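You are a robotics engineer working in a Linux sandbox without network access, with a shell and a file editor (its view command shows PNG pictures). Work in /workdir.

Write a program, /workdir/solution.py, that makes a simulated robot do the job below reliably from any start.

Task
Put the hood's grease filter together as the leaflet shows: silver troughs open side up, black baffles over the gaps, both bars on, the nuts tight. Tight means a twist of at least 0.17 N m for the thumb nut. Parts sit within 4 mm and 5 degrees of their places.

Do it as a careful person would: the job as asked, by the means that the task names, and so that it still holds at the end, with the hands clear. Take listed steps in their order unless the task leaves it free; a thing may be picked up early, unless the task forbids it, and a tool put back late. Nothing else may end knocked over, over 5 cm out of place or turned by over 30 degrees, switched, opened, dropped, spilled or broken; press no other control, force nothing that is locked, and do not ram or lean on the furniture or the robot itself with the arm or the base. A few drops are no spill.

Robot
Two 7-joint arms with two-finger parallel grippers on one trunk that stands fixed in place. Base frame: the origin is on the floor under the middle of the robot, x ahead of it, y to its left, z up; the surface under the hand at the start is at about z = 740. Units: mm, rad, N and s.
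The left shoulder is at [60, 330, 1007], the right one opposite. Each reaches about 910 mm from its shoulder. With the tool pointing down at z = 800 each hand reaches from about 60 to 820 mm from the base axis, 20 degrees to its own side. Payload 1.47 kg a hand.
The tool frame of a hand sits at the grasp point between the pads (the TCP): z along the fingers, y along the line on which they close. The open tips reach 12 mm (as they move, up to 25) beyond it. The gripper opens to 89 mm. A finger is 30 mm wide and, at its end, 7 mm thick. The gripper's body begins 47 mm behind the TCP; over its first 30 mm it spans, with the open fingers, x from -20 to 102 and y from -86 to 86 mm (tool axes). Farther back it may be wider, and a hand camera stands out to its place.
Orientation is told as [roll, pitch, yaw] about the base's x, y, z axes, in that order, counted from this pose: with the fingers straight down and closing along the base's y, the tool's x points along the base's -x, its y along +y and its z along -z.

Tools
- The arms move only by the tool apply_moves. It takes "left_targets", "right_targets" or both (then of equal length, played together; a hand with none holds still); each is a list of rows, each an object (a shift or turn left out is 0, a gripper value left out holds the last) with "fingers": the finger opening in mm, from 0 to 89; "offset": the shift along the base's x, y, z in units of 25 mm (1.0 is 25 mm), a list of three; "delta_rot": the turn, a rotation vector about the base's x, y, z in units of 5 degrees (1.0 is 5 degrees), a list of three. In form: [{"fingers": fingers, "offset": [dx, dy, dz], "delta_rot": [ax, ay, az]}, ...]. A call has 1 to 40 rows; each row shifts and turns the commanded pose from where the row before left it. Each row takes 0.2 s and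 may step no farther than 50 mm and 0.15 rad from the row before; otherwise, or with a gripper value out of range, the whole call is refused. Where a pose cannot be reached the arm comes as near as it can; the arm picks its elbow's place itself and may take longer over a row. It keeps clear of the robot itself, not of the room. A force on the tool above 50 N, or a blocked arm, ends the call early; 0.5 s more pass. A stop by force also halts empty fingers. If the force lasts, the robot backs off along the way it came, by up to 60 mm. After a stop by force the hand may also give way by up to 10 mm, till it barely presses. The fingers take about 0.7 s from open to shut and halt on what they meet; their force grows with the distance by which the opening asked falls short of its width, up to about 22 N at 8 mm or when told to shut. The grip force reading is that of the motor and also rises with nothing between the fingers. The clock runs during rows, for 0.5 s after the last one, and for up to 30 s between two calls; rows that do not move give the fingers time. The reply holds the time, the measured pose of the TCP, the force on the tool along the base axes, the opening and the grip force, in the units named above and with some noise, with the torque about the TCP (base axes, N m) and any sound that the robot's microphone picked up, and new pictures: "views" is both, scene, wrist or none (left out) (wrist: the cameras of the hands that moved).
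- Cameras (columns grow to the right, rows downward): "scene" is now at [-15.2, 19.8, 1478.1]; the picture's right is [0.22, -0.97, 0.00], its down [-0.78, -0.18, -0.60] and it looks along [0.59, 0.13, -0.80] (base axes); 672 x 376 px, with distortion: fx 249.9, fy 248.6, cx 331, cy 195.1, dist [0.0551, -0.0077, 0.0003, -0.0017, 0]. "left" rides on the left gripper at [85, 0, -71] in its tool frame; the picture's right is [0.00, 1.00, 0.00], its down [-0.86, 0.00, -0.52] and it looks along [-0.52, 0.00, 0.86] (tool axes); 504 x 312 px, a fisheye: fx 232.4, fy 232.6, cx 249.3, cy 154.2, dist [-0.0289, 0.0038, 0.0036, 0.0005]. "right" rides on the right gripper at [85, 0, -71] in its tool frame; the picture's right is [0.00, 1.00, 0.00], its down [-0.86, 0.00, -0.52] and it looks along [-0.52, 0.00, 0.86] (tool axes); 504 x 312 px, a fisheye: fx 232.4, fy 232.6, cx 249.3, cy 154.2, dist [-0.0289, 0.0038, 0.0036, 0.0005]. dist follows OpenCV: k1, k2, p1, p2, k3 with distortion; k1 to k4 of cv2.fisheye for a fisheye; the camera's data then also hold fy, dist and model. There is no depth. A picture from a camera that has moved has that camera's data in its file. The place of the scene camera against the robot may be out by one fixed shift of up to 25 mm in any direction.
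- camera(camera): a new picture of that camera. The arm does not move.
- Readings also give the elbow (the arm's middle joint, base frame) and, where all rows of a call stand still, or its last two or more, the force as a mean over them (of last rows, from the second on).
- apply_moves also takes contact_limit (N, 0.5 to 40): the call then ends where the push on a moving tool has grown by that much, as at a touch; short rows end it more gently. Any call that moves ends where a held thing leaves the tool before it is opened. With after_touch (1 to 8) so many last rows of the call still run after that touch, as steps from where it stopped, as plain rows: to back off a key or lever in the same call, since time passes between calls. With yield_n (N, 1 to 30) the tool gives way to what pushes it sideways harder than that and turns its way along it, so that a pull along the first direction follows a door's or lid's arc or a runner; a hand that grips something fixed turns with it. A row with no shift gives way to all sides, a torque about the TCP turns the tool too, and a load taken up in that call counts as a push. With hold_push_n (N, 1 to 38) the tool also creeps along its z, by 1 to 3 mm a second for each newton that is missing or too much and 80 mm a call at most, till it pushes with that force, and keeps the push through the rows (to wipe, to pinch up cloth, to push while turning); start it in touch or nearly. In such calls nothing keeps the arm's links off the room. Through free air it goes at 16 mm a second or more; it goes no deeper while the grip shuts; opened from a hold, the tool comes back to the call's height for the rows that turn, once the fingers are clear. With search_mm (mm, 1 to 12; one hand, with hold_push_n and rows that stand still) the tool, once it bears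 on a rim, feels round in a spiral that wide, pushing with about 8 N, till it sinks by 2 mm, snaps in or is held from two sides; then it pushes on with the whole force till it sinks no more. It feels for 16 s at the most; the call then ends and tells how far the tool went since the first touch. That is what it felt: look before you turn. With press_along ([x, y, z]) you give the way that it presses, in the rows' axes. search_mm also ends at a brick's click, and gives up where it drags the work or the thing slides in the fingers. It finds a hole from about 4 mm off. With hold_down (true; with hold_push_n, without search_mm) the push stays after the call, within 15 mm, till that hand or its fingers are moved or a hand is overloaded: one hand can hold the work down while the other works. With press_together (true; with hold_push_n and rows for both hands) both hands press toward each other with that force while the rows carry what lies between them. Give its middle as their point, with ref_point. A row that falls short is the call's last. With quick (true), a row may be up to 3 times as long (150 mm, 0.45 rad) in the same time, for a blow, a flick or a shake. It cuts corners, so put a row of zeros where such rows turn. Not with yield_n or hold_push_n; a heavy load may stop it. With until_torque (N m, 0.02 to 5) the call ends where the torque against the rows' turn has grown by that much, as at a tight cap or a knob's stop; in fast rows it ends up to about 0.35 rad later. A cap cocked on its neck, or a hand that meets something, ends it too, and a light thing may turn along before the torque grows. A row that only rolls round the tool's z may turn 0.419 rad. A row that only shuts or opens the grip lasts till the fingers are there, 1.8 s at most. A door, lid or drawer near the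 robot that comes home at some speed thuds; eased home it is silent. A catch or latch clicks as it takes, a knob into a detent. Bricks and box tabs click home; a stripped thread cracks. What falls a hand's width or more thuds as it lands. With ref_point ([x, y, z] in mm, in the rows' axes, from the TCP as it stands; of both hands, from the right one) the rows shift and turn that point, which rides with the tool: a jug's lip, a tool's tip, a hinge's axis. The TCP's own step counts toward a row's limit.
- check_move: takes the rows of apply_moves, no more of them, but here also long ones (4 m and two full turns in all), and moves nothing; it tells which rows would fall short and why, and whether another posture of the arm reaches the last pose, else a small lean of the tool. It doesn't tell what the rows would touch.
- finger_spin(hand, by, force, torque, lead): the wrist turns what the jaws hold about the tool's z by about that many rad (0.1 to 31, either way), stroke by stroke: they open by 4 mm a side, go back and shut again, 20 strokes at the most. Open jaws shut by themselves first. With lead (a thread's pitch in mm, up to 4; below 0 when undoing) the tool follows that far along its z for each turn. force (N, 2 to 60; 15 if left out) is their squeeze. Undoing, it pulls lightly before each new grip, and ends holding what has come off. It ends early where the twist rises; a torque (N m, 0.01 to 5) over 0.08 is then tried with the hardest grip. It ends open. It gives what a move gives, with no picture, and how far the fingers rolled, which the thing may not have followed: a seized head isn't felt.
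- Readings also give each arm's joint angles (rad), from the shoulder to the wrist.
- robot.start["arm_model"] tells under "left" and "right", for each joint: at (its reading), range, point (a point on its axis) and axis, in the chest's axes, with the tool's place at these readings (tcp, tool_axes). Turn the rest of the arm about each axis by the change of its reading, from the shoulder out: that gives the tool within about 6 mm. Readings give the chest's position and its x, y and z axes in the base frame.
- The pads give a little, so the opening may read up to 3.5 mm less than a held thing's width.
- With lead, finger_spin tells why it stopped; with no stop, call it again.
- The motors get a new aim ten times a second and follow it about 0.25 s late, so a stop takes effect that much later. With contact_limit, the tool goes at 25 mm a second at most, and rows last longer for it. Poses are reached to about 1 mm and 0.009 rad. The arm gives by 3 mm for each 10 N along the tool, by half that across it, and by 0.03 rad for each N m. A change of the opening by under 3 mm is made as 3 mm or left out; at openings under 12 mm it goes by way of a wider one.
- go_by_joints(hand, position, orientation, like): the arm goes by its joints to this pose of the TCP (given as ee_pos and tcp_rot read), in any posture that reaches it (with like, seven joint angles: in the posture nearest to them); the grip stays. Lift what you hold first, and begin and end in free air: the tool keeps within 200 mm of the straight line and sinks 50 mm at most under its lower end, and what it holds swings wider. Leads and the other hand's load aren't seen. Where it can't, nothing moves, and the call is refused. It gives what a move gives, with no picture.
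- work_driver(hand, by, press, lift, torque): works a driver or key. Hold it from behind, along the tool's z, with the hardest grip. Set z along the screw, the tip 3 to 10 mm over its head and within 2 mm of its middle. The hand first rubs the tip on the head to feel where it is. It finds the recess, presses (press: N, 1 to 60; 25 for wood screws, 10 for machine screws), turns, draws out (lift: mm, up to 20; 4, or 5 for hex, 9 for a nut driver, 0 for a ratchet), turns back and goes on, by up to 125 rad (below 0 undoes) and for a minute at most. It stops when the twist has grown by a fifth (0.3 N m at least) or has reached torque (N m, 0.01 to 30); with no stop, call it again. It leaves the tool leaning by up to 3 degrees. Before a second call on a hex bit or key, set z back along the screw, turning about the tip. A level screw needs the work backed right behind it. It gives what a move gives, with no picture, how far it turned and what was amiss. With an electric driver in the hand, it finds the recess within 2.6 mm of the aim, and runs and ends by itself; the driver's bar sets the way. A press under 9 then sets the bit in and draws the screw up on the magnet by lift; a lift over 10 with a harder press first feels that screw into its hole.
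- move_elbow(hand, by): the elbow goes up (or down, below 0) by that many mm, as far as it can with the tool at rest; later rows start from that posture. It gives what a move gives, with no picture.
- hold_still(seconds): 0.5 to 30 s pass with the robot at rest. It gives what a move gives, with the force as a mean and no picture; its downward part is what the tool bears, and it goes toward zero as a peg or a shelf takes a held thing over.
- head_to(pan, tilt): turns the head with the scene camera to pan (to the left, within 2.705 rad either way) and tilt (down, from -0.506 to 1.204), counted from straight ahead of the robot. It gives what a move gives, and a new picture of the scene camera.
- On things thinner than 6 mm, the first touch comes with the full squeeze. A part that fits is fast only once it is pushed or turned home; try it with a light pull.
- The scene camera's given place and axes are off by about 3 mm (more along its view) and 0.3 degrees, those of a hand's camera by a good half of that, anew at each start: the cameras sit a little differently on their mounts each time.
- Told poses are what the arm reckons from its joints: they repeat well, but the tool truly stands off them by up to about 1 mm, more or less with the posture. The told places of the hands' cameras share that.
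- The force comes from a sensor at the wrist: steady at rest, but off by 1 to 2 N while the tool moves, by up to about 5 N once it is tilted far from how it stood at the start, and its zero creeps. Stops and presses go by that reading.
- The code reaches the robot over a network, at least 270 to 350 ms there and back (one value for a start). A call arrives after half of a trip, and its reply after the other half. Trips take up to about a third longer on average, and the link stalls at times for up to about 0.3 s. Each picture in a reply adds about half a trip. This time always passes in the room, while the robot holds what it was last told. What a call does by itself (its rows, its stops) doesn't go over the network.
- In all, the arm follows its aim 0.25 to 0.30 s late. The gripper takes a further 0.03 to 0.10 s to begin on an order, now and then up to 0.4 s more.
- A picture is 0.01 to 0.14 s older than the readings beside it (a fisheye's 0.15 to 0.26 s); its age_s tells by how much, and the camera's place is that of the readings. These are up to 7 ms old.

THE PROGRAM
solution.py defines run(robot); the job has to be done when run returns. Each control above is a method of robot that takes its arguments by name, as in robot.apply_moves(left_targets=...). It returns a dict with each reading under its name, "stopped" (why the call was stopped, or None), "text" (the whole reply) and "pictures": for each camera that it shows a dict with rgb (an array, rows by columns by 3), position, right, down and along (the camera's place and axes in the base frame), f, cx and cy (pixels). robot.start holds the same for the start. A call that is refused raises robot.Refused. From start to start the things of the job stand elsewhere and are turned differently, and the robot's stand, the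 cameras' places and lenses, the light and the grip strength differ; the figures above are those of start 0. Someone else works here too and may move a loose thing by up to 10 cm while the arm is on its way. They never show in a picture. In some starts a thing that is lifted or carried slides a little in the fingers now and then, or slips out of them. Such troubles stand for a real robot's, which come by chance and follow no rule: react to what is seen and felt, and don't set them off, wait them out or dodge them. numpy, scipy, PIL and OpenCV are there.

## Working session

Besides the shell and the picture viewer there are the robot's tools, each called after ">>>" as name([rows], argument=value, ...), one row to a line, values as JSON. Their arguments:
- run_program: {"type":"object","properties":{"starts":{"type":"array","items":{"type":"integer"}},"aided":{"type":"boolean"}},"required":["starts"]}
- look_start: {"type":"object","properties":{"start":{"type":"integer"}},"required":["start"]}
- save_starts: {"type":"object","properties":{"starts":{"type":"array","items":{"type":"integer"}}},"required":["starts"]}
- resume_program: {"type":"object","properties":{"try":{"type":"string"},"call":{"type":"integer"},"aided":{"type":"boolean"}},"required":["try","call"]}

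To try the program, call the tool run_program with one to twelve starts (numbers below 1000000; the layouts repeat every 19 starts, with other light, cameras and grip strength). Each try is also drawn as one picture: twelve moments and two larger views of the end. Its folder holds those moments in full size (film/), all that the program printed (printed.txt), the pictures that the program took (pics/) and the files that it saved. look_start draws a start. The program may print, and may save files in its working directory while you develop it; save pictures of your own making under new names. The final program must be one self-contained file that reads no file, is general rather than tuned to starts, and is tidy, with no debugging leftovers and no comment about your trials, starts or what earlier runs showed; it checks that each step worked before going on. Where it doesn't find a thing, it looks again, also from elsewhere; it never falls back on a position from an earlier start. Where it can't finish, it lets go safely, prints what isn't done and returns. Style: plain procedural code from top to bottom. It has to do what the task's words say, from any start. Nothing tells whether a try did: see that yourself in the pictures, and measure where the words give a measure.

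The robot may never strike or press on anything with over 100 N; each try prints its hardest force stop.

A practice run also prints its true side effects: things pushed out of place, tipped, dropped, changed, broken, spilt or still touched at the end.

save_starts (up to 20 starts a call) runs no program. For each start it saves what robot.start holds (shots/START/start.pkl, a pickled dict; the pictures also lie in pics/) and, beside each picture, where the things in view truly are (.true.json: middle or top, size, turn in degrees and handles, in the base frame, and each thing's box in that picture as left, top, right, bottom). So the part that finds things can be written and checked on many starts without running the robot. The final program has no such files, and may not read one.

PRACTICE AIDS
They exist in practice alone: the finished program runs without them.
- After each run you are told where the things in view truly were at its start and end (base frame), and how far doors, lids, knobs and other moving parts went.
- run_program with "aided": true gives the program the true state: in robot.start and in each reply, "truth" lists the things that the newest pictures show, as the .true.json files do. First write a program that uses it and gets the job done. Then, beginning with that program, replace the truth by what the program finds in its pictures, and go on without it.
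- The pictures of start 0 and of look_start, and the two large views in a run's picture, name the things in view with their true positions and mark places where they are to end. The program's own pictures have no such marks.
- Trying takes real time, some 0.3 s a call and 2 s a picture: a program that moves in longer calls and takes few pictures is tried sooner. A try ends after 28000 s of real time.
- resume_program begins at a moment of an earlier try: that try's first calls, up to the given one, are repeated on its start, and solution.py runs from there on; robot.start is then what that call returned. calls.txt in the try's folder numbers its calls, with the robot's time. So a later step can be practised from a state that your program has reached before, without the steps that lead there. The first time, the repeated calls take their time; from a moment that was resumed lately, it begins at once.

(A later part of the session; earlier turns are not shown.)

```bash
cd /workdir; cat src/50_search.py src/60_arm.py
```

```text
# ---------------------------------------------------------------- searching pictures for the parts

CELL = 2.0


def grid_of(x_range, y_range):
    return np.dstack(np.meshgrid(np.arange(*x_range, CELL), np.arange(*y_range, CELL), indexing="ij"))


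def overhead(views, grid, z):
    """The views laid onto a level plane: colour, and edges as complex numbers of twice their direction."""
    points = np.dstack([grid, np.full(grid.shape[:2], z)])
    edges, colour, total = 0, 0, 1e-6
    for view in views:
        places, distance = project(view, points), np.linalg.norm(points - view.camera[:3, 3], axis=2)
        weight = sample(view.open, places, cv2.INTER_NEAREST) * (250 * (view.camera[2, 3] - z) / distance ** 2) ** 2
        image = sample(view.log, places)
        along = cv2.Sobel(image, -1, 1, 0, scale=0.25) - 1j * cv2.Sobel(image, -1, 0, 1, scale=0.25)
        edges = edges + weight * (along ** 2).mean(2) / ((abs(along) ** 2).mean(2) + 0.04 ** 2)
        colour, total = colour + weight[..., None] * image, total + weight
    return SimpleNamespace(grid=grid, z=z, edges=edges / (total + 0.03), seen=total > 0.03,
                           log=colour / total[..., None])


def peaks(merit, spacing, least, count):
    """The cells of the best local maxima."""
    merit = merit.astype(np.float32)
    cells = np.argwhere((merit >= cv2.dilate(merit, np.ones((spacing, spacing), np.uint8))) & (merit > least))
    return sorted(map(tuple, cells), key=lambda cell: -merit[cell])[:count]


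def sweep(maps, kind, height, count):
    """The poses at which the part's edges of this height lie best on the edges of the maps."""
    edges = SHAPES[kind].edges
    edges = edges[(np.abs(edges[:, 2] - height) < 1.5) & (edges[:, 5] == 0)]
    rows, columns = maps[0].edges.shape
    size = [fft.next_fast_len(n + 90) for n in (rows, columns)]
    spectra = [fft.fft2(cv2.GaussianBlur(m.edges.real, (0, 0), 0.7) + 1j * cv2.GaussianBlur(m.edges.imag, (0, 0), 0.7),
                        size).astype(np.complex64) for m in maps]
    best, choice = np.zeros((rows, columns)), np.zeros((rows, columns, 2))
    for yaw in np.arange(0, 180, 2.0):
        spin = np.exp(1j * np.radians(yaw))
        points = (edges[:, 0] + 1j * edges[:, 1]) * spin / CELL
        stencil = np.zeros(size, np.complex64)
        np.add.at(stencil, (np.round(points.real).astype(int), np.round(points.imag).astype(int)),
                  ((edges[:, 3] + 1j * edges[:, 4]) * spin) ** 2 / len(edges))
        stencil = fft.fft2(stencil).conj()
        for plane, spectrum in zip(maps, spectra):
            merit = fft.ifft2(spectrum * stencil).real[:rows, :columns]
            choice[merit > best] = yaw, plane.z - height
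            best = np.maximum(best, merit)
    return [(best[cell], shift(*maps[0].grid[cell], choice[cell][1]) @ turn(z=choice[cell][0]))
            for cell in peaks(best, 9, 0.15, count)]


def nearest(views, pose, count):
    return sorted(views, key=lambda view: apart(view.camera, pose))[:count]


def colours(views, pose, points):
    """The logarithms of red, green and blue at those points of a part that the views show."""
    found = []
    for view in views:
        places = project(view, carry(pose, points))
        found.append(sample(view.log, places[None])[0][in_sight(view, places)])
    return np.vstack(found)


def finish(views, form, pose):
    """How far a long part's surface looks like wood, and how bright it is against its surroundings."""
    length, width = SHAPES[form].size[:2] / 2
    top = {"trough": 7, "baffle": 14, "sidelong": 30, "bar": 5}[form]
    start = 40 if form == "bar" else 0
    inside = colours(views, pose, np.vstack([line((a * start, 5 * b, top), (a * (length - 18), 5 * b, top))[:, :3]
                                             for a, b in SIGNS]))
    around = colours(views, pose, np.vstack([line((0, b * (width + 15), 0), (a * length, b * (width + 15), 0))[:, :3]
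                                             for a, b in SIGNS]))
    if min(len(inside), len(around)) < 10:
        return 1.0, 0.0
    return np.median(wood_of(inside)), np.median(inside[:, 0]) - np.percentile(around[:, 0], 70)


def footprint(part, margin=0.0):
    """The outline of a part from above."""
    length, width, height = SHAPES[part.form].size
    corners = carry(part.pose, [(a * (length / 2 + margin), b * (width / 2 + margin), z)
                                for a, b in SIGNS for z in (0, height)])
    return cv2.convexHull(corners[:, :2].astype(np.float32))


def overlap(a, b, margin=0.0):
    return cv2.intersectConvexConvex(footprint(a, margin), footprint(b))[0] > 0


def identify(views, pose, freedom, others=()):
    """The trough or baffle near this pose: the black one shows its back and the silver one its inside."""
    fits = {kind: fit(kind, pose, views, freedom, others) for kind in ("trough", "baffle")}
    form = max(fits, key=lambda kind: fits[kind][1])
    wood, brightness = finish(views, form, fits[form][0])
    kind = "trough" if brightness + 2 * (fits["trough"][1] - fits["baffle"][1]) > -0.7 else "baffle"
    return thing(kind, fits[kind][0], fits[kind][1] * (wood < 0.1))


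def long_parts(views, maps):
    """Everything in the maps that may be a trough, a baffle or a bar."""
    found = []
    for merit, pose in sweep(maps[1:], "baffle", 14, 60):
        part = identify(nearest(views, pose, 4), pose, (5, 2, 4, 6, 1.5, 1))
        part.score += merit - 0.6
        found.append(part)
    for merit, pose in sweep(maps[:-1], "bar", 5, 12):
        near = nearest(views, pose, 4)
        pose, score = fit("bar", pose, near, (5, 2, 4, 2, 1, 1))
        found.append(thing("bar", pose, (score + merit - 0.6) * (finish(near, "bar", pose)[0] < 0.1)))
    return found


def brass_spots(maps):
    """Everything in the maps that may be a nut."""
    brass = np.array([cv2.blur(brass_of(m.log) * m.seen, (7, 7)) for m in maps])
    return [thing("nut", shift(*maps[0].grid[cell], maps[brass[(..., *cell)].argmax()].z - NUT_MIDDLE),
                  min(3 * brass.max(0)[cell], 0.9)) for cell in peaks(brass.max(0), 11, 0.1, 25)]


def nut_middle(views, guess):
    """The point near the guess at which all views show a disc of brass, and how full that disc is."""
    points = np.stack(np.meshgrid(*[np.arange(-15.0, 16)] * 3), -1).reshape(31, -1, 3) + guess
    total = 0
    for view in views:
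        radius = view.focal[0] * 11.5 / np.linalg.norm(view.camera[:3, 3] - guess)
        half = int(radius) + 1
        disc = (np.hypot(*np.mgrid[-half:half + 1, -half:half + 1]) < radius).astype(np.float32)
        brass = np.clip(brass_of(view.log) / 0.15, 0, 1) * view.open
        total = total + sample(cv2.filter2D(brass, -1, disc / disc.sum()), project(view, points))
    weight = np.maximum(total - 0.93 * total.max(), 1e-9)
    return (points * weight[..., None]).sum((0, 1)) / weight.sum(), total.max() / len(views)


def fit_nut(views, middle):
    """The pose of a nut that may stand, lean or lie in any direction."""
    starts = [shift(*middle) @ turn(z=360 * k / count) @ turn(y=tilt) @ shift(z=-NUT_MIDDLE)
              for tilt, count in ((0, 1), (25, 6), (48, 10), (90, 14), (140, 6), (180, 1)) for k in range(count)]
    pose = best_fit("nut", starts, views, (1, 1, 1, 12, 12, 0), reach=7)[0]
    return fit("nut", pose, views, (1, 1, 1, 4, 4, 0), reach=5)[0]


def find_leaflet(views):
    """The leaflet leans back behind the work; it stands where the views agree on its print."""
    across = np.arange(-450, 550, 3.0)
    sheet = np.concatenate(np.meshgrid(0.0, across, np.arange(0, 240, 3.0)), 1).transpose(0, 2, 1)
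    best = (0.0, shift(1100, 0, TABLE))
    for x in range(700, 1000, 5):
        prints, masks = [], []
        for view in views:
            places = project(view, carry(shift(x, 0, TABLE) @ turn(y=30), sheet))
            grey = sample(view.log, places).mean(2)
            masks.append(cv2.erode(sample(view.open, places, cv2.INTER_NEAREST), np.ones((7, 7))))
            prints.append((cv2.GaussianBlur(grey, (0, 0), 1) - cv2.GaussianBlur(grey, (0, 0), 4)) * masks[-1])
        power = np.square(prints).sum(0)
        shared, whole = (np.convolve(a.sum(1), np.ones(140), "same")
                         for a in (np.sum(prints, 0) ** 2 - power, power * (np.sum(masks, 0) - 1.0)))
        top = shared >= shared.max() - 0.01 * abs(shared.max())
        agreement = shared.max() / (whole[top].mean() + 1e-9)
        if agreement > best[0]:
            best = agreement, shift(x, across[top].mean(), TABLE)
    return thing("leaflet", best[1] @ turn(y=30), best[0], [((-3, -225, -20), (300, 225, 330))])


def find_boards(ground):
    """The wooden boards on which the parts lie."""
    wood = ((wood_of(ground.log) > 0.15) & (brass_of(ground.log) < 0.08) & ground.seen).astype(np.uint8)
    for operation, size in ((cv2.MORPH_OPEN, 3), (cv2.MORPH_CLOSE, 25), (cv2.MORPH_OPEN, 61)):
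        wood = cv2.morphologyEx(wood, operation, cv2.getStructuringElement(cv2.MORPH_ELLIPSE, (size, size)))
    boards = []
    for outline in cv2.findContours(wood, cv2.RETR_EXTERNAL, cv2.CHAIN_APPROX_NONE)[0]:
        points = ground.grid[outline[:, 0, 1], outline[:, 0, 0]]
        middle, (length, width), yaw = cv2.minAreaRect(points.astype(np.float32))
        boards.append(thing("board", shift(*middle, TABLE) @ turn(z=yaw),
                            boxes=[((-length / 2, -width / 2, 0), (length / 2, width / 2, BOARD))]))
    return boards


def bare_spots(ground, margin):
    """The points of the map around which the table top is plain."""
    plain = ground.seen & (np.abs(wood_of(ground.log)) < 0.12) & (cv2.blur(np.abs(ground.edges), (3, 3)) < 0.28)
    return cv2.distanceTransform(np.pad(plain, 1).astype(np.uint8), cv2.DIST_L2, 5)[1:-1, 1:-1] * CELL > margin


# ---------------------------------------------------------------- moving the arms

def tool_pose(job, hand):
    pose = shift(*job.reading[hand + "_ee_pos"])
    pose[:3, :3] = Rotation.from_euler("xyz", job.reading[hand + "_tcp_rot"]).as_matrix()
    return pose @ FINGERS_DOWN


def opening(job, hand):
    return job.reading[hand + "_gripper_width"]


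def upright(x, y, z, yaw):
    """The tool's pose with its fingers straight down."""
    return shift(x, y, z) @ turn(z=yaw) @ FINGERS_DOWN


def lean_and_yaw(hand, tool):
    """A tool's orientation as a lean after a yaw, the yaw counted within the range of the wrist."""
    axis = np.cross(UP, -tool[:3, 2])
    lean = unit(axis) * np.degrees(np.arctan2(np.linalg.norm(axis), -tool[2, 2]))
    yaw = yaw_of(turn(*-lean) @ tool @ FINGERS_DOWN)
    return lean, SIDE[hand] * ((SIDE[hand] * yaw + 25) % 360 - 25)


def wrist_strain(hand, tool):
    """By how many degrees the yaw lies outside the middle of the wrist's range."""
    return max(0.0, abs(SIDE[hand] * lean_and_yaw(hand, tool)[1] - 135) - 90)


def facing(hand, pose):
    """A long part's pose, taken from the end that suits the wrist."""
    return min(pose, pose @ turn(z=180), key=lambda way: wrist_strain(hand, way @ FINGERS_DOWN))


def shoulder(hand):
    return shift(60, 330 * SIDE[hand], 1007)


def stretch(hand, tool):
    """The distance from the shoulder to the wrist that this pose needs; the arm gives 649 mm."""
    to_shoulder = shoulder(hand)[:3, 3] - carry(tool, (0, 0, -247))
    along = to_shoulder @ tool[:3, 2]
    return float(np.hypot(along, np.linalg.norm(to_shoulder - along * tool[:3, 2]) - 76))


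def leaned(job, hand, tool, pivot):
    """The pose leaned back about the pivot as little as needed to be in reach and clear of the leaflet."""
    axis = np.cross(unit((pivot - shoulder(hand)[:3, 3]) * (1, 1, 0)), UP)
    for angle in np.arange(0, 56, 1.5):
        pose = shift(*pivot) @ turn(*axis * angle) @ shift(*-pivot) @ tool
        if stretch(hand, pose) <= FULL_REACH and clearance(carry(pose, BODY), [job.leaflet]) > 12:
            return pose, angle
    return None, None


def drawn_in(hand, tool):
    """The pose shifted toward the shoulder by as much as it lies out of reach."""
    inward = unit((shoulder(hand) - tool)[:3, 3] * (1, 1, 0))
    return shift(*max(0.0, stretch(hand, tool) - FULL_REACH) * inward) @ tool


def aloft(tool):
    """The pose raised until all of the gripper is above everything that lies on the table."""
    return shift(z=max(0.0, TABLE + 63 - carry(tool, gripper_points(60))[:, 2].min())) @ tool


def row(start, end):
    return {"offset": ((end[:3, 3] - start[:3, 3]) / 25).tolist(),
            "delta_rot": (turn_of(end @ inverse(start)) / 5).tolist()}


def rows_through(hand, poses, step, degrees=7.5):
    """Rows that lead the tool through the poses in straight lines."""
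    rows = []
    for start, end in zip(poses, poses[1:]):
        (lean0, yaw0), (lean1, yaw1) = lean_and_yaw(hand, start), lean_and_yaw(hand, end)
        way = end[:3, 3] - start[:3, 3]
        count = int(max(np.linalg.norm(way) / step, (abs(yaw1 - yaw0) + np.linalg.norm(lean1 - lean0)) / degrees)) + 1
        between = [shift(*start[:3, 3] + s * way) @ turn(*lean0 + s * (lean1 - lean0))
                   @ turn(z=yaw0 + s * (yaw1 - yaw0)) @ FINGERS_DOWN for s in np.linspace(0, 1, count + 1)]
        rows += [row(a, b) for a, b in zip(between, between[1:])]
    return rows


def in_reach(job, hand, tool):
    rows = rows_through(hand, [aloft(tool_pose(job, hand)), aloft(tool), tool], 100, 20)
    return "every row is in reach" in job.robot.check_move(**{hand + "_targets": rows})


def play(job, hand, rows):
    """Run the rows through free air."""
    for first in range(0, len(rows), 40):
        job.reading = job.robot.apply_moves(**{hand + "_targets": rows[first:first + 40]})
        if job.reading["stopped"]:
            raise Setback(f"the {hand} arm was stopped: {job.reading['stopped']}")


def feel(job, hand, way, limit, step=4.0):
    """Shift the tool slowly until it meets a push of so many newtons; tell whether it met one."""
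    count = min(40, int(np.linalg.norm(way) / step) + 1)
    rows = [{"offset": (np.array(way) / count / 25).tolist()}] * count
    job.reading = job.robot.apply_moves(**{hand + "_targets": rows}, contact_limit=limit)
    return bool(job.reading["stopped"])


def lift(job, hand, height):
    count = int(height / 15) + 1
    play(job, hand, [{"offset": [0, 0, height / count / 25]}] * count)


def unwind(job, hand):
    """Roll the wrist back to the middle of its range."""
    angle = SIDE[hand] * np.degrees(1.0 + job.reading[hand + "_joint angles"][6])
    count = int(abs(angle) / 8) + 1
    play(job, hand, [{"delta_rot": (tool_pose(job, hand)[:3, 2] * angle / count / 5).tolist()}] * count)


def swing_to(job, hand, tool, posture):
    """Go to the pose by the joints, which end as near to this posture as they can."""
    orientation = Rotation.from_matrix((tool @ FINGERS_DOWN)[:3, :3]).as_euler("xyz")
    job.reading = job.robot.go_by_joints(hand=hand, position=tool[:3, 3].tolist(), orientation=orientation.tolist(),
                                         like=posture)


def bend_elbow(job, hand):
    """An elbow that has gone past straight cannot draw the hand back, so bend it by its joints."""
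    joints = list(job.reading[hand + "_joint angles"])
    if joints[3] < STRAIGHT_ELBOW:
        tool = tool_pose(job, hand)
        swing_to(job, hand, shift(*20 * unit((shoulder(hand) - tool)[:3, 3])) @ tool, joints[:3] + [1.0] + joints[4:])
        dbg('   BENT', joints, job.reading[hand + "_joint angles"], info(job, hand))  #DBG


def home(hand):
    return upright(400, 400 * SIDE[hand], 1000, 90 * SIDE[hand])


def go_home(job, hand):
    """Bring the arm by its joints to its side of the table, in a posture from which the wrist can turn both ways."""
    headroom = TABLE + 150 - tool_pose(job, hand)[2, 3]
    if headroom > 0:
        dbg('   HOME', job.reading[hand + "_joint angles"], info(job, hand))  #DBG
        lift(job, hand, headroom)
    try:
        swing_to(job, hand, home(hand), HOME_POSTURE)
    except job.robot.Refused:
        dbg('   REFUSED', job.reading[hand + "_joint angles"], info(job, hand))  #DBG
        unwind(job, hand)
        cross_to(job, hand, home(hand))
        swing_to(job, hand, home(hand), HOME_POSTURE)


def rise(job, hand):
    """Lift the hand clear of the work, and mend the posture if the elbow or the wrist has folded the wrong way."""
    height = (aloft(tool_pose(job, hand)) - tool_pose(job, hand))[2, 3]
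    if height > 2:
        lift(job, hand, height)
    bend_elbow(job, hand)
    if job.reading[hand + "_joint angles"][5] < 0:
        go_home(job, hand)


def set_fingers(job, hand, width):
    play(job, hand, [{"fingers": float(min(width, 89))}, {}])


def cross_to(job, hand, tool, fingers=None):
    """Go straight through free air; tell whether the tool arrived."""
    rows = rows_through(hand, [tool_pose(job, hand), tool], 30)
    if fingers is not None:
        rows[0]["fingers"] = float(fingers)
        rows += [{}] * (3 - len(rows))
    dbg_drop(job, hand, rows)  #DBG
    play(job, hand, rows)
    error = inverse(tool) @ tool_pose(job, hand)
    if np.linalg.norm(error[:3, 3]) > 5 or np.linalg.norm(turn_of(error)) > 3: dbg('   SHORT', show(tool @ FINGERS_DOWN), show(error), job.reading[hand + "_joint angles"])  #DBG
    return np.linalg.norm(error[:3, 3]) < 12 and np.linalg.norm(turn_of(error)) < 6


def park(job, hand):
    rise(job, hand)
    cross_to(job, hand, home(hand))
    go_home(job, hand)


def travel(job, hand, tool, fingers=None):
    """Go up and across to above the pose. One hand works at a time while the other waits at its side."""
    if apart(tool_pose(job, OTHER[hand]), home(OTHER[hand])) > 10:
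        park(job, OTHER[hand])
    job.hand = hand
    rise(job, hand)
    goal = drawn_in(hand, aloft(tool))
    if not cross_to(job, hand, goal, fingers):
        go_home(job, hand)
        if not cross_to(job, hand, goal, fingers):
            raise Setback(f"the {hand} arm does not get where it is sent")


def look(job, hand):
    reply = job.robot.camera(camera=hand)
    job.seen_truth = reply.get("truth", [])  #DBG
    return make_view(reply["pictures"][hand], opening(job, hand), job.mount_error[hand], job.white[hand])


def look_from(job, hand, tools, target, fingers=None):
    """Views of the target from as near to these poses as the arm can come."""
    views = []
    for tool in tools:
        tool = leaned(job, hand, tool, target[:3, 3])[0]
        if tool is not None:
            travel(job, hand, tool, None if views else fingers)
            views.append(look(job, hand))
    if not views:
        raise Setback("there is no place to look from")
    return views


def aim(job, hand, hold, goal):
    """Bring what rides at hold on the tool to the goal, taking out ever smaller shares of the arm's scatter."""
    for share in (1, 0.7, 0.4):
        rows = rows_through(hand, [tool_pose(job, hand), goal @ inverse(hold)], 15)
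        play(job, hand, [{key: [share * value for value in values] for key, values in step.items()} for step in rows])
        error = inverse(goal) @ tool_pose(job, hand) @ hold
        if np.hypot(*error[:2, 3]) < 0.4 and np.linalg.norm(turn_of(error)) < 0.4:
            break
    dbg('   aim', share, show(error))  #DBG
    if np.linalg.norm(error[:3, 3]) > 5:
        raise Setback(f"the {hand} arm falls short of its aim")


def rub(job, hand, steps):
    """Shift the tool step by step while it presses down lightly."""
    rows = [{"offset": (np.array(step) / 25).tolist()} for step in steps]
    job.reading = job.robot.apply_moves(**{hand + "_targets": rows}, hold_push_n=3)


def stir(job, hand):
    """Rub the held part in a small spiral on the edge that it has caught on, so that it slips in."""
    count = np.arange(37)
    path = 2 * np.minimum(count / 30, (36 - count) / 4).clip(0, 1) * np.exp(2j * np.pi * count / 9)
    rub(job, hand, [(step.real, step.imag, 0) for step in np.diff(path)])
```

```bash
cd /workdir; cat src/70_know.py
```

```text
# ---------------------------------------------------------------- knowing where things are

def seated(job):
    return [thing(kind, job.frame.pose @ PLACES[kind][number]) for kind, number in job.filled]


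def everything(job, but=None):
    return [other for other in (job.frame, *seated(job), *job.loose) if other is not but]


def empty_places(job, kind):
    return [number for number in range(len(PLACES[kind])) if (kind, number) not in job.filled]


def forget(job, part):
    job.loose = [other for other in job.loose if other is not part]


def same_thing(a, b):
    """Whether two findings rest on the same marks in the pictures."""
    if (a.kind == "nut") != (b.kind == "nut"):
        return False
    if a.kind == "nut":
        return apart(a.pose, b.pose) < 20
    return abs(a.pose[:3, 0] @ b.pose[:3, 0]) > 0.985 and overlap(a, b, -8)


def sunk(job, part):
    """Whether a finding lies within the frame's walls or a part that is fitted, where nothing loose can be."""
    return (part.kind != "nut" and clearance(spine(part.form, part.pose, 22), [job.frame]) == 0
            or any(same_thing(part, other) and apart(part.pose, other.pose) < 100
                   and part.pose[2, 3] < other.pose[2, 3] + 8 for other in seated(job)))


def unlikeliness(job, form, pose, views, others):
    """A fit counts for less if it reaches into the table or a board, and the more of its edges are hidden."""
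    points = spine(form, pose @ shift(z=-5), 10)
    buried = points[:, 2].min() < TABLE or clearance(points, job.boards) == 0
    shown, whole = (sum(len(visible_edges(view, form, pose, screen)[0]) for view in views) for screen in (others, ()))
    return 0.1 * buried + 0.6 * (1 - shown / (whole + 1)) ** 2


def doubts_about(job, part):
    return sum(apart(part.pose, pose) < 20 for pose in job.doubts)


def pick_out(job, found):
    """The most credible findings, as many of each kind as are not yet in the frame."""
    def credit(part):
        crossed = any(overlap(part, other, -2) for other in everything(job) if "nut" not in (part.kind, other.kind))
        return part.score - 0.25 * crossed - 0.6 * sunk(job, part) - 0.15 * doubts_about(job, part)

    job.loose = []
    while True:
        found = [part for part in found if part.score > 0.35 and not any(same_thing(part, other) for other in job.loose)
                 and sum(other.kind == part.kind for other in job.loose) < len(empty_places(job, part.kind))]
        if not found:
            return
        job.loose.append(max(found, key=credit))


def survey(job, attempt):
    """Look over the whole table with both hands, from other points at each attempt."""
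    ahead, aside = ((0, 0), (25, 45), (-30, -45))[attempt % 3]
    views = []
    for hand in sorted(SIDE, key=lambda hand: hand != job.hand):
        own = []
        for x, y in ((520, 480), (680, 390), (520, 260), (680, 130), (520, 0)):
            travel(job, hand, upright(x + ahead, (y + aside) * SIDE[hand], 950, 90 * SIDE[hand]), None if own else 89)
            own.append(look(job, hand))
        cast = white_of(own)
        job.white[hand] = job.white[hand] + cast
        for view in own:
            view.log -= cast
        views += own
    take_stock(job, views)


def on_table(job, point):
    """Whether a point lies over the stretch of table in front of the leaflet."""
    x, y = point[:2] - job.leaflet.pose[:2, 3]
    return x > -560 and abs(y) < 600 and clearance(point[None], [job.leaflet]) > 5


def take_stock(job, views):
    grid = grid_of((150, 1000), (-680, 760))
    maps = [overhead(views, grid, TABLE + height) for height in (5, 14, 23, 32, 41)]
    if job.leaflet is None or job.leaflet.score < 0.8:
        job.leaflet = max(filter(None, (job.leaflet, find_leaflet(views))), key=lambda leaflet: leaflet.score)
    job.boards = find_boards(maps[0])
    job.bare = SimpleNamespace(grid=grid, mask=bare_spots(overhead(views, grid, TABLE), 28))
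    frames = []
    for merit, pose in sweep(maps[2:3], "frame", 23, 6):
        if job.frame and pose[:3, 0] @ job.frame.pose[:3, 0] < 0:
            pose = pose @ turn(z=180)
        if on_table(job, pose[:3, 3]):
            pose, score = fit("frame", pose, nearest(views, pose, 4), (3, 3, 0, 0, 0, 1))
            frames.append(thing("frame", pose, score + merit))
    if not frames:
        raise Setback("the frame is not in sight")
    job.frame = max(frames, key=lambda frame: frame.score)
    pick_out(job, [part for part in long_parts(views, maps) + brass_spots(maps[1:]) if on_table(job, part.pose[:3, 3])])
    dbg_stock(job, frames)  #DBG


def calibrate_cameras(job):
    for hand in sorted(SIDE, key=lambda hand: hand != job.hand):
        if hand not in job.calibrated:
            x, y = job.frame.pose[:2, 3]
            tools = [upright(min(x, 620), y, TABLE + 110, SIDE[hand] * yaw) for yaw in (60, 150, 240)]
            views = look_from(job, hand, tools, job.frame.pose)
            mount_error, pose = calibrate(views, job.frame.pose)
            scores = [fit("frame", pose, [view], (0.3, 0.3, 0, 0, 0, 0.1))[1] for view in views]
            dbg('cal', hand, show(mount_error), show(pose), np.round(scores, 2))  #DBG
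            if len(views) < 3 or min(scores) < 0.5:
                raise Setback("the frame is not where it was seen")
            job.mount_error[hand], job.frame.pose = mount_error, pose
            job.calibrated.add(hand)


def refit_frame(job, views, spread, in_front=()):
    others = everything(job, but=job.frame) + list(in_front)
    pose, score = fit("frame", job.frame.pose, views, (spread, spread, 0.4, 0.04, 0.04, spread / 3), others)
    dbg('   frame', show(pose), '%.2f' % score, err(job, 'frame', pose))  #DBG
    if score < 0.5:
        raise Setback("the frame is not where it was seen")
    job.frame.pose = level(pose)
    return pose


def locate(kind, pose, views, freedom, others, span):
    """Fit a long part, also at points up to span along its length, where its sides look just the same."""
    first = fit(kind, pose, views, freedom, others)
    freedom = np.minimum(np.r_[5, freedom[1:]], (5, 1, 1, 1, 0.5, 0.5))
    slid = best_fit(kind, [first[0] @ shift(way) for way in range(-span, span + 1, 12)], views, freedom, others)
    return slid if slid[1] > first[1] + 0.03 else first


def settle(job, part, views):
    """Where a part lies nearly flat on the table or a board, take that for its exact height and tilt."""
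    part.flat = False
    tilt, pitch = tilt_of(part.pose), np.degrees(abs(part.pose[2, 0]))
    alone = clearance(spine(part.form, part.pose), everything(job, but=part) + job.boards, 25) == 25
    nearly_flat = tilt < 12 if part.kind == "nut" else tilt < 8 and pitch < 2 or alone and tilt < 20
    for floor in (TABLE, TABLE + BOARD):
        if nearly_flat and abs(part.pose[2, 3] - floor) < 3.5:
            start = level(shift(*carry(part.pose, (0, 0, 10))) @ turn(z=yaw_of(part.pose)), floor)
            part.pose = fit(part.form, start, views, (1.5, 1, 0, 0, 0, 0.5), everything(job, but=part))[0]
            part.flat = True


def fit_long_part(job, part, views):
    """Find out how a long part lies: it may lean on something, stand on its side or be upside down."""
    others, top = everything(job, but=part), part.pose @ shift(z=SHAPES[part.form].size[2] - 7)
    findings = []
    for form in ("bar",) if part.kind == "bar" else ("trough", "baffle", "sidelong"):
        starts = [shift(z=higher) @ top @ turn(*tilt) @ shift(z=7 - SHAPES[form].size[2])
                  for higher in (0, 9, -9) for tilt in ((0, 0), (18, 0), (-18, 0), (0, 5), (0, -5))]
        fits = [fit(form, start, views, (6, 3, 3, 6, 1.5, 1.5), others) for start in starts]
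        pose = max(fits, key=lambda result: result[1] - unlikeliness(job, form, result[0], views, others))[0]
        pose, score = locate(form, pose, views, (3, 1, 1, 3, 0.7, 0.7), others, 96)
        merit = score - unlikeliness(job, form, pose, views, others) + 0.06 * (form == "trough")
        findings.append((merit, score, form, pose))
    dbg('   forms', ['%s %.2f %d' % (f[2], f[0], f[3][2, 3]) for f in findings])  #DBG
    _, part.score, part.form, part.pose = max(findings, key=lambda finding: finding[0])
    part.boxes = SHAPES[part.form].boxes
    if part.kind != "bar":
        silver = finish(views, part.form, part.pose)[1] > (-0.5 if part.form == "baffle" else -0.72)
        part.score *= silver == (part.kind == "trough")


def examine(job, hand, part):
    """Look closely at a loose part and at its neighbours."""
    expected = part.pose
    if part.kind == "nut":
        middle = carry(part.pose, (0, 0, NUT_MIDDLE))
        tools = [upright(*middle + 83 * UP, SIDE[hand] * yaw) @ shift(-15) for yaw in (250, 150, 50)]
        views = look_from(job, hand, tools, shift(*middle), 89)
        middle, part.score = nut_middle(views, nut_middle(views, middle)[0])
        part.pose = fit_nut(views, middle)
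    else:
        above = facing(hand, level(part.pose, part.pose[2, 3])) @ FINGERS_DOWN
        tools = [above @ shift(*offset) for offset in ((-60, -30, -100), (0, 0, -125), (30, 35, -75))]
        views = look_from(job, hand, tools, part.pose, 89)
        fit_long_part(job, part, views)
    dbg('examine', hand, part.kind, show(part.pose), '%.2f' % part.score, err(job, part.kind, part.pose), '' if part.form == part.kind else 'FORM ' + part.form)  #DBG
    if part.score < 0.57 - 0.04 * doubts_about(job, part) or sunk(job, part):
        job.doubts += [part.pose, expected] if apart(part.pose, expected) > 20 else [part.pose]
        raise Setback(f"the {part.kind} is not where it was seen")
    settle(job, part, views)
    for other in job.loose:
        if other is not part and overlap(part, other, 45):
            if other.kind == "nut":
                middle, score = nut_middle(views, carry(other.pose, (0, 0, NUT_MIDDLE)))
                pose = shift(*middle - NUT_MIDDLE * UP)
            else:
                pose, score = fit(other.form, other.pose, views, (5, 2, 2, 3, 0.7, 1), everything(job, but=other))
            if score > 0.6:
                other.pose = pose


def look_at_frame(job, spread):
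    hand = min(SIDE, key=lambda hand: apart(shoulder(hand), job.frame.pose) - 60 * (hand == job.hand))
    above = facing(hand, job.frame.pose) @ FINGERS_DOWN
    views = look_from(job, hand, [above @ shift(x, y, -120) for x, y in ((30, 45), (-70, -45))], job.frame.pose, 89)
    refit_frame(job, views, spread)
    return views


def check_seat(job, kind, number, views):
    """Make sure that a part sits in its place."""
    place = job.frame.pose @ PLACES[kind][number]
    others = [other for other in everything(job) if other.kind != kind or apart(other.pose, place) > 1]
    pose, score = fit(kind, place, views, (1, 1, 2, 2, 2, 0) if kind == "nut" else (1.5, 1.5, 1.5, 1, 0.5, 0.7), others)
    error = inverse(place) @ pose
    dbg('   seat', kind, number, show(error), '%.2f' % score)  #DBG
    if score < 0.5 or np.linalg.norm(error[:3, 3]) > 3.8 or tilt_of(error) > 4.5:
        job.filled.remove((kind, number))
        raise Setback(f"a {kind} does not sit in its place")
```

```bash
cd /workdir; cat src/80_grip.py
```

```text
# ---------------------------------------------------------------- taking parts and setting them down

# The width between the pads, the height of the pinch on the part, how far the fingertips reach past
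# it at best and at least, the pinch's offset along the part, and the height from which it is lowered.
HANDLING = {kind: SimpleNamespace(width=width, height=height, depth=depth, least=least, along=along, hover=hover)
            for kind, (width, height, depth, least, along, hover) in {
                "trough": (30, 10, 7.5, -1.5, -15, 24), "baffle": (31, 8, 5.5, -1.7, -15, 18),
                "bar": (11.5, 15, 7.5, -1, 0, 19), "nut": (24.8, NUT_MIDDLE, 4.8, -1, 0, 13),
                "sidelong": (14.4, 20, 7.5, 0, -15, 0), "frame": (23, 17, 6, 0, 0, 0)}.items()}


def usual_hold(kind):
    """A part's pose in the tool's frame when it is held for fitting."""
    how = HANDLING[kind]
    return shift(how.along, 0, how.height - how.depth + fingertip(how.width)) @ FINGERS_DOWN


def righting_pitch(hold):
    """The pitch at which the tool comes nearest to holding the part upright, and the tilt that is left."""
    needed = np.degrees(np.arctan2(hold[0, 2], -hold[2, 2]))
    pitch = float(np.clip(needed, -25, 55))
    return pitch, abs(needed - pitch)


def pinches(job, part):
    """The ways to pinch a part: the pose between the pads, the width there, and a cost that is 0 for the usual way."""
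    how = HANDLING[part.form]
    if part.kind == "nut":
        middle = shift(*carry(part.pose, (0, 0, NUT_MIDDLE)))
        if tilt_of(part.pose) < 12 or tilt_of(part.pose) > 168:
            yaws = np.arange(0, 360, 15 if part.flat else 60)
        else:
            yaws = np.degrees(np.arctan2(part.pose[1, 2], part.pose[0, 2])) + np.array([0, 180])
        return [(middle @ turn(z=yaw) @ FINGERS_DOWN @ turn(y=pitch) @ shift(x), how.width, (abs(pitch) + abs(x)) / 25)
                for yaw in yaws for pitch in ([0] if part.flat else range(-25, 56, 10)) for x in (-8, -4, 0, 4, 8)]
    if part.kind == "frame":
        ways = [(shift(132.6 * a, 0, how.height) @ turn(z=90), 4.7) for a in (1, -1)]
        ways += [(shift(24 * a, 88.5 * b, how.height), how.width) for a, b in SIGNS]
        ways += [(place @ shift(z=15), 11.5) for place in PLACES["bar"] if not empty_places(job, "nut")]
        ways = [(part.pose @ local, width) for local, width in ways]
        return [(pose @ turn(z=flip) @ FINGERS_DOWN, width, (pose[0, 3] + 4 * abs(pose[1, 3] - part.pose[1, 3])) / 50)
                for pose, width in ways for flip in (0, 180)]
    walls = [(0, how.width, 0)] + [(14.5 * side, 1, 4) for side in (1, -1) if part.form == "trough"]
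    offsets = (-12, 0, 12) if part.kind == "bar" else range(-75, 76 if part.form == part.kind else 16, 15)
    return [(part.pose @ turn(z=flip) @ shift(along, across, how.height) @ FINGERS_DOWN,
             width, cost + abs(along - how.along) / 20)
            for flip in (0, 180) for along in offsets for across, width, cost in walls]


def grip_at(job, part, pinch, width):
    """The deepest grip at this pinch that keeps off the ground, with the opening that leaves the most room."""
    how = HANDLING[part.form]
    askew = abs(pinch[:3, 1] @ part.pose[:3, 2]) * width / 2
    around = everything(job) + [job.leaflet]
    for depth in np.arange(how.depth, how.least + askew, -0.7):
        tool = pinch @ shift(z=depth - fingertip(width))
        options = []
        for gap in (13, 9, 6):
            points = carry(tool, gripper_points(width + gap))
            swept = np.vstack([points, carry(tool, gripper_points(width))])
            if min(swept[:, 2].min() - TABLE, clearance(swept, job.boards)) > 1.3:
                options.append((min(clearance(points, around), 5), width + gap))
        if options and max(options)[0] > 1.5:
            room, wide = max(options)
            return SimpleNamespace(tool=tool, width=width, wide=wide, shallow=how.depth - depth + askew, room=room)
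    return None


def plan_grip(job, hand, part):
    """The best grip that the hand can reach. It is exact if the part can be fitted straight from it."""
    grips = []
    for pinch, width, cost in pinches(job, part):
        pivot = carry(part.pose, (0, 0, NUT_MIDDLE)) if part.kind == "nut" else pinch[:3, 3]
        tool, lean = leaned(job, hand, pinch @ shift(z=-20), pivot)
        grip = None if tool is None else grip_at(job, part, tool @ shift(z=20), width)
        if grip:
            grip.exact = part.flat and cost == 0 and lean == 0 and grip.shallow < 1.5
            grip.cost = cost + lean / 5 + grip.shallow / 2 + wrist_strain(hand, grip.tool) / 25
            grip.cost -= 1.5 * grip.room + 3 * grip.exact
            if part.kind == "nut":
                hold = inverse(grip.tool) @ part.pose
                pitch, tilt = righting_pitch(hold)
                points = np.vstack([carry(hold, (0, 0, NUT_MIDDLE)), gripper_points(width)])
                heights = carry(FINGERS_DOWN @ turn(y=pitch), points)[:, 2]
                grip.cost += tilt / 4 + abs(pitch) / 25 + max(0.0, heights[0] - NUT_MIDDLE - heights[1:].min()) / 2
            grips.append(grip)
    grips.sort(key=lambda grip: grip.cost)
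    return next((grip for grip in grips[:25] if in_reach(job, hand, grip.tool)), None)


def approach(job, hand, part, tool, fingers):
    """Check that the part is still there, and come in along the fingers to this pose beside it."""
    before = tool @ shift(z=-32)
    travel(job, hand, tool @ shift(z=-55), fingers)
    view = look(job, hand)
    if part.kind == "nut":
        pose, score = fit("nut", part.pose, [view], (1, 1, 1, 2, 2, 0))
    else:
        pose, score = locate(part.form, part.pose, [view], (2, 1.5, 0.5, 0.5, 0.3, 0.7), everything(job, but=part),
                             span=0 if part.kind == "frame" else 48)
    dbg('   near', show(tool @ FINGERS_DOWN), 'seen %.2f %.1f' % (score, apart(pose, part.pose)))  #DBG
    if score < 0.45 or apart(pose, part.pose) > 5:
        raise Setback(f"the {part.kind} is no longer where it was")
    tips = shift(z=20)
    aim(job, hand, tips, before @ tips)
    feel(job, hand, (tool - before)[:3, 3], 4)
    if np.linalg.norm((tool_pose(job, hand) - tool)[:3, 3]) > 3.5:
        job.doubts.append(part.pose)
        raise Setback(f"the fingers met something on their way to the {part.kind}")


def close_on(job, hand, part, grip):
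    dbg('   grip', 'w%.0f/%.0f room %.1f shallow %.1f exact %d cost %.1f' % (grip.width, grip.wide, grip.room, grip.shallow, grip.exact, grip.cost))  #DBG
    approach(job, hand, part, grip.tool, grip.wide)
    set_fingers(job, hand, 0)
    dbg('   shut', info(job, hand))  #DBG
    if not -4 < opening(job, hand) - grip.width < 4 + grip.shallow:
        job.doubts.append(part.pose)
        raise Setback(f"the fingers did not get hold of the {part.kind}")


def take(job, hand, part, grip):
    close_on(job, hand, part, grip)
    forget(job, part)
    job.held = SimpleNamespace(kind=part.kind, form=part.form, hold=inverse(grip.tool) @ part.pose, grip=grip)
    rise(job, hand)
    if not holding(job):
        raise Setback(f"the {part.kind} slipped out of the fingers")


def rake(job, hand, part):
    """Draw a far long part nearer with the fingertips behind it; tell whether there was a way to do so."""
    away = unit(part.pose[:3, 1] * (1, 1, 0))
    away *= np.sign(away @ (part.pose - shoulder(hand))[:3, 3])
    around = everything(job, but=part) + job.boards
    near_side = spine(part.form, part.pose) - 15 * away - 6 * UP
    free = next((way for way in range(0, 70, 4) if clearance(near_side - way * away, around) < 3), 90)
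    for along in (0, 15, -15, 30, -30) if free > 20 else ():
        behind = carry(part.pose, (along, 0, 5)) + 39 * away
        tool = upright(*behind + fingertip(40) * UP, np.degrees(np.arctan2(-away[1], -away[0])))
        tool = leaned(job, hand, tool, behind)[0]
        if tool is not None:
            tool = shift(z=part.pose[2, 3] + 3 - carry(tool, gripper_points(40))[:, 2].min()) @ tool
            room = clearance(carry(tool, gripper_points(40)), around + [part, job.leaflet])
            if room > 2 and in_reach(job, hand, tool):
                approach(job, hand, part, tool, 40)
                feel(job, hand, (10 - free) * away, 5)
                dbg('   raked', free, info(job, hand))  #DBG
                part.pose = shift(*((tool_pose(job, hand) - tool)[:3, 3] @ away + 5) * away) @ part.pose
                feel(job, hand, 3 * away + 15 * UP, 5)
                return True
    return False


def drag_clear(job, hand, part):
    """Press the fingertips on a hemmed-in part and drag it to more room; tell whether there was a way to do so."""
    solid = carry(part.pose, part.boxes.reshape(-1, 3))
    middle, top = (solid.min(0) + solid.max(0)) / 2, solid[:, 2].max()
    girth = ring(0, 0, 0, SHAPES[part.form].size[1] / 2, 12)[:, :3]
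    outline = np.vstack([spine(part.form, part.pose) + offset for offset in girth])
    outline[:, 2] = max(middle[2], TABLE + 7)
    around = everything(job, but=part) + [job.leaflet] + (job.boards if solid[:, 2].min() < TABLE + 4 else [])
    way = max((way for way in ring(0, 0, 0, 36, 24)[:, :3] if way[0] > 0 or on_table(job, middle + 3 * way)),
              key=lambda way: sum(clearance(outline + share * way, around, 25) for share in (0.2, 0.4, 0.7, 1))
              - way[0] / 12 - 2 * max(700, apart(shoulder(hand), shift(*middle + way))))
    for yaw in range(60, 240, 15):
        tool = leaned(job, hand, upright(*middle[:2], top + fingertip(0), SIDE[hand] * yaw), middle)[0]
        if tool is not None:
            points = carry(tool, gripper_points(0))
            lowest = points[points[:, 2] < points[:, 2].min() + 2].mean(0)
            tool = shift(*(middle - lowest)[:2], top + 5 - lowest[2]) @ tool
            if clearance(carry(shift(z=-7) @ tool, gripper_points(0)), around) > 1.5 and in_reach(job, hand, tool):
                approach(job, hand, part, tool, 0)
                feel(job, hand, -10 * UP, 2, step=2)
                rub(job, hand, [way / 18] * 18)
                dbg('   dragged', way.round(), info(job, hand))  #DBG
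                part.pose = shift(*0.7 * way) @ part.pose
                rise(job, hand)
                return True
    return False


def holding(job):
    return job.held is not None and opening(job, job.hand) > job.held.grip.width - 4.5


def release(job, width):
    job.held = None
    set_fingers(job, job.hand, width)
    rise(job, job.hand)


def free_spots(job, next_hand, keep_free, room):
    """Poses of the tool at which the held part rests on bare table, the nearest to the frame first."""
    hand, held = job.hand, job.held
    pitch = righting_pitch(held.hold)[0]
    middle = spine(held.form, held.hold)
    around = everything(job) + job.boards + list(keep_free)
    spots = job.frame.pose[:2, 3] + np.mgrid[-340:-60:20, -400:401:25].reshape(2, -1).T
    for spot in sorted(spots, key=lambda spot: np.linalg.norm((spot - job.frame.pose[:2, 3]) * (3, 1))):
        for yaw in (90, 135, 180, 225, 270, 45) if held.kind == "nut" else (90,):
            tool = upright(0, 0, 0, SIDE[hand] * yaw) @ turn(y=pitch)
            lowest = carry(tool, gripper_points(25))[:, 2].min()
            tool = shift(*spot - carry(tool, middle.mean(0))[:2], TABLE - lowest) @ tool
            points = carry(tool, middle) * (1, 1, 0) + (TABLE + 5) * UP
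            cells = np.clip((points[:, :2] - job.bare.grid[0, 0]) / CELL, 0, np.array(job.bare.mask.shape) - 1)
            if (job.bare.mask[tuple(cells.astype(int).T)].all() and on_table(job, points.mean(0))
                    and clearance(points, around, room) >= room
                    and clearance(carry(tool, gripper_points(50)), around) > 10
                    and 250 < stretch(hand, tool) < EASY_REACH and apart(shoulder(next_hand), shift(*spot)) < 640):
                yield tool


def set_down(job, next_hand, keep_free=()):
    """Put the held part upright on the table within reach of the next hand, or else back where it lay."""
    hand, held = job.hand, job.held
    spots = (tool for room in (48, 28) for tool in islice(free_spots(job, next_hand, keep_free, room), 30))
    tool = next((tool for tool in spots if in_reach(job, hand, tool)), held.grip.tool)
    travel(job, hand, tool)
    touched = feel(job, hand, (tool - tool_pose(job, hand))[:3, 3] - 4 * UP, 3)
    above = (tool_pose(job, hand) - tool)[2, 3]
    dbg('   down', show(tool @ FINGERS_DOWN), 'above %.1f' % above, touched)  #DBG
    middle = carry(tool @ held.hold, (0, 0, 8))
    if not holding(job) or not touched or above > 18:
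        job.bare.mask[np.linalg.norm(job.bare.grid - middle[:2], axis=2) < 60] = False
        raise Setback(f"the {held.kind} could not be set down")
    job.loose.append(thing(held.kind, shift(*middle[:2], TABLE) @ turn(z=yaw_of(tool @ held.hold)), form=held.form))
    release(job, held.grip.width + (24 if held.kind == "nut" else 13))
    if tool is held.grip.tool:
        raise Setback(f"no room is known to set the {held.kind} down")


def meeting(job):
    """Where both tools stand when the other hand takes the held part from another side, and its hold there."""
    giver, held = job.hand, job.held
    lean = SIDE[giver] * (45 if held.form == "sidelong" else 90)
    lean = globals().get('LEAN', 0) * SIDE[giver] or lean  #DBG
    middle = carry(held.hold, (0, 0, SHAPES[held.form].size[2] / 2))
    given = shift(*middle) @ turn(y=np.degrees(np.arctan2(-held.hold[0, 2], -held.hold[2, 2]))) @ FINGERS_DOWN
    taken = shift(min(-55 - middle[0], 0), 0, fingertip(30) - 5) @ FINGERS_DOWN
    point = shift(480, 0, TABLE + 200)
    return (point @ turn(x=-lean) @ turn(z=180) @ inverse(given), point @ turn(x=lean) @ inverse(taken),
            taken @ shift(z=-7))


def turn_over(job):
    """Pass the held trough or baffle to the other hand so that it turns onto another side."""
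    giver, taker, held = job.hand, OTHER[job.hand], job.held
    width, lay = HANDLING[held.kind].width, held.grip.tool @ held.hold
    width = globals().get('WIDTH', width)  #DBG
    giving, taking, hold = meeting(job)
    park(job, giver)
    swing_to(job, taker, taking @ shift(z=-150), [0, 0.2, 0.3, 2.2, 1.4, 1.1, 2.2])
    try:
        swing_to(job, giver, giving, [0, 0.2, 0.3, 2.2, 1.4, 1.1, -0.9])
        if not cross_to(job, taker, taking @ shift(z=-45), 50) or feel(job, taker, 45 * taking[:3, 2], 4):
            dbg('   met', info(job, taker))  #DBG
            raise Setback(f"the {taker} hand does not get to the {held.kind}")
        set_fingers(job, taker, 0)
        dbg('   taken', info(job, taker), info(job, giver))  #DBG
        if abs(opening(job, taker) - width) > 4:
            raise Setback(f"the {taker} hand did not get hold of the {held.kind}")
        grip = SimpleNamespace(tool=facing(taker, level(lay, lay[2, 3])) @ inverse(hold), width=width, exact=False)
        job.hand, job.held = taker, SimpleNamespace(kind=held.kind, form=held.kind, hold=hold, grip=grip)
    finally:
        free = OTHER[job.hand]
        set_fingers(job, free, 50)
        cross_to(job, free, tool_pose(job, free) @ shift(z=-120))
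        for hand in (free, job.hand):
            unwind(job, hand)
            park(job, hand)


def let_go(job):
    """Leave the working hand empty and clear of the table."""
    if holding(job):
        set_down(job, job.hand)
    elif job.hand:
        release(job, opening(job, job.hand) + 7)
```

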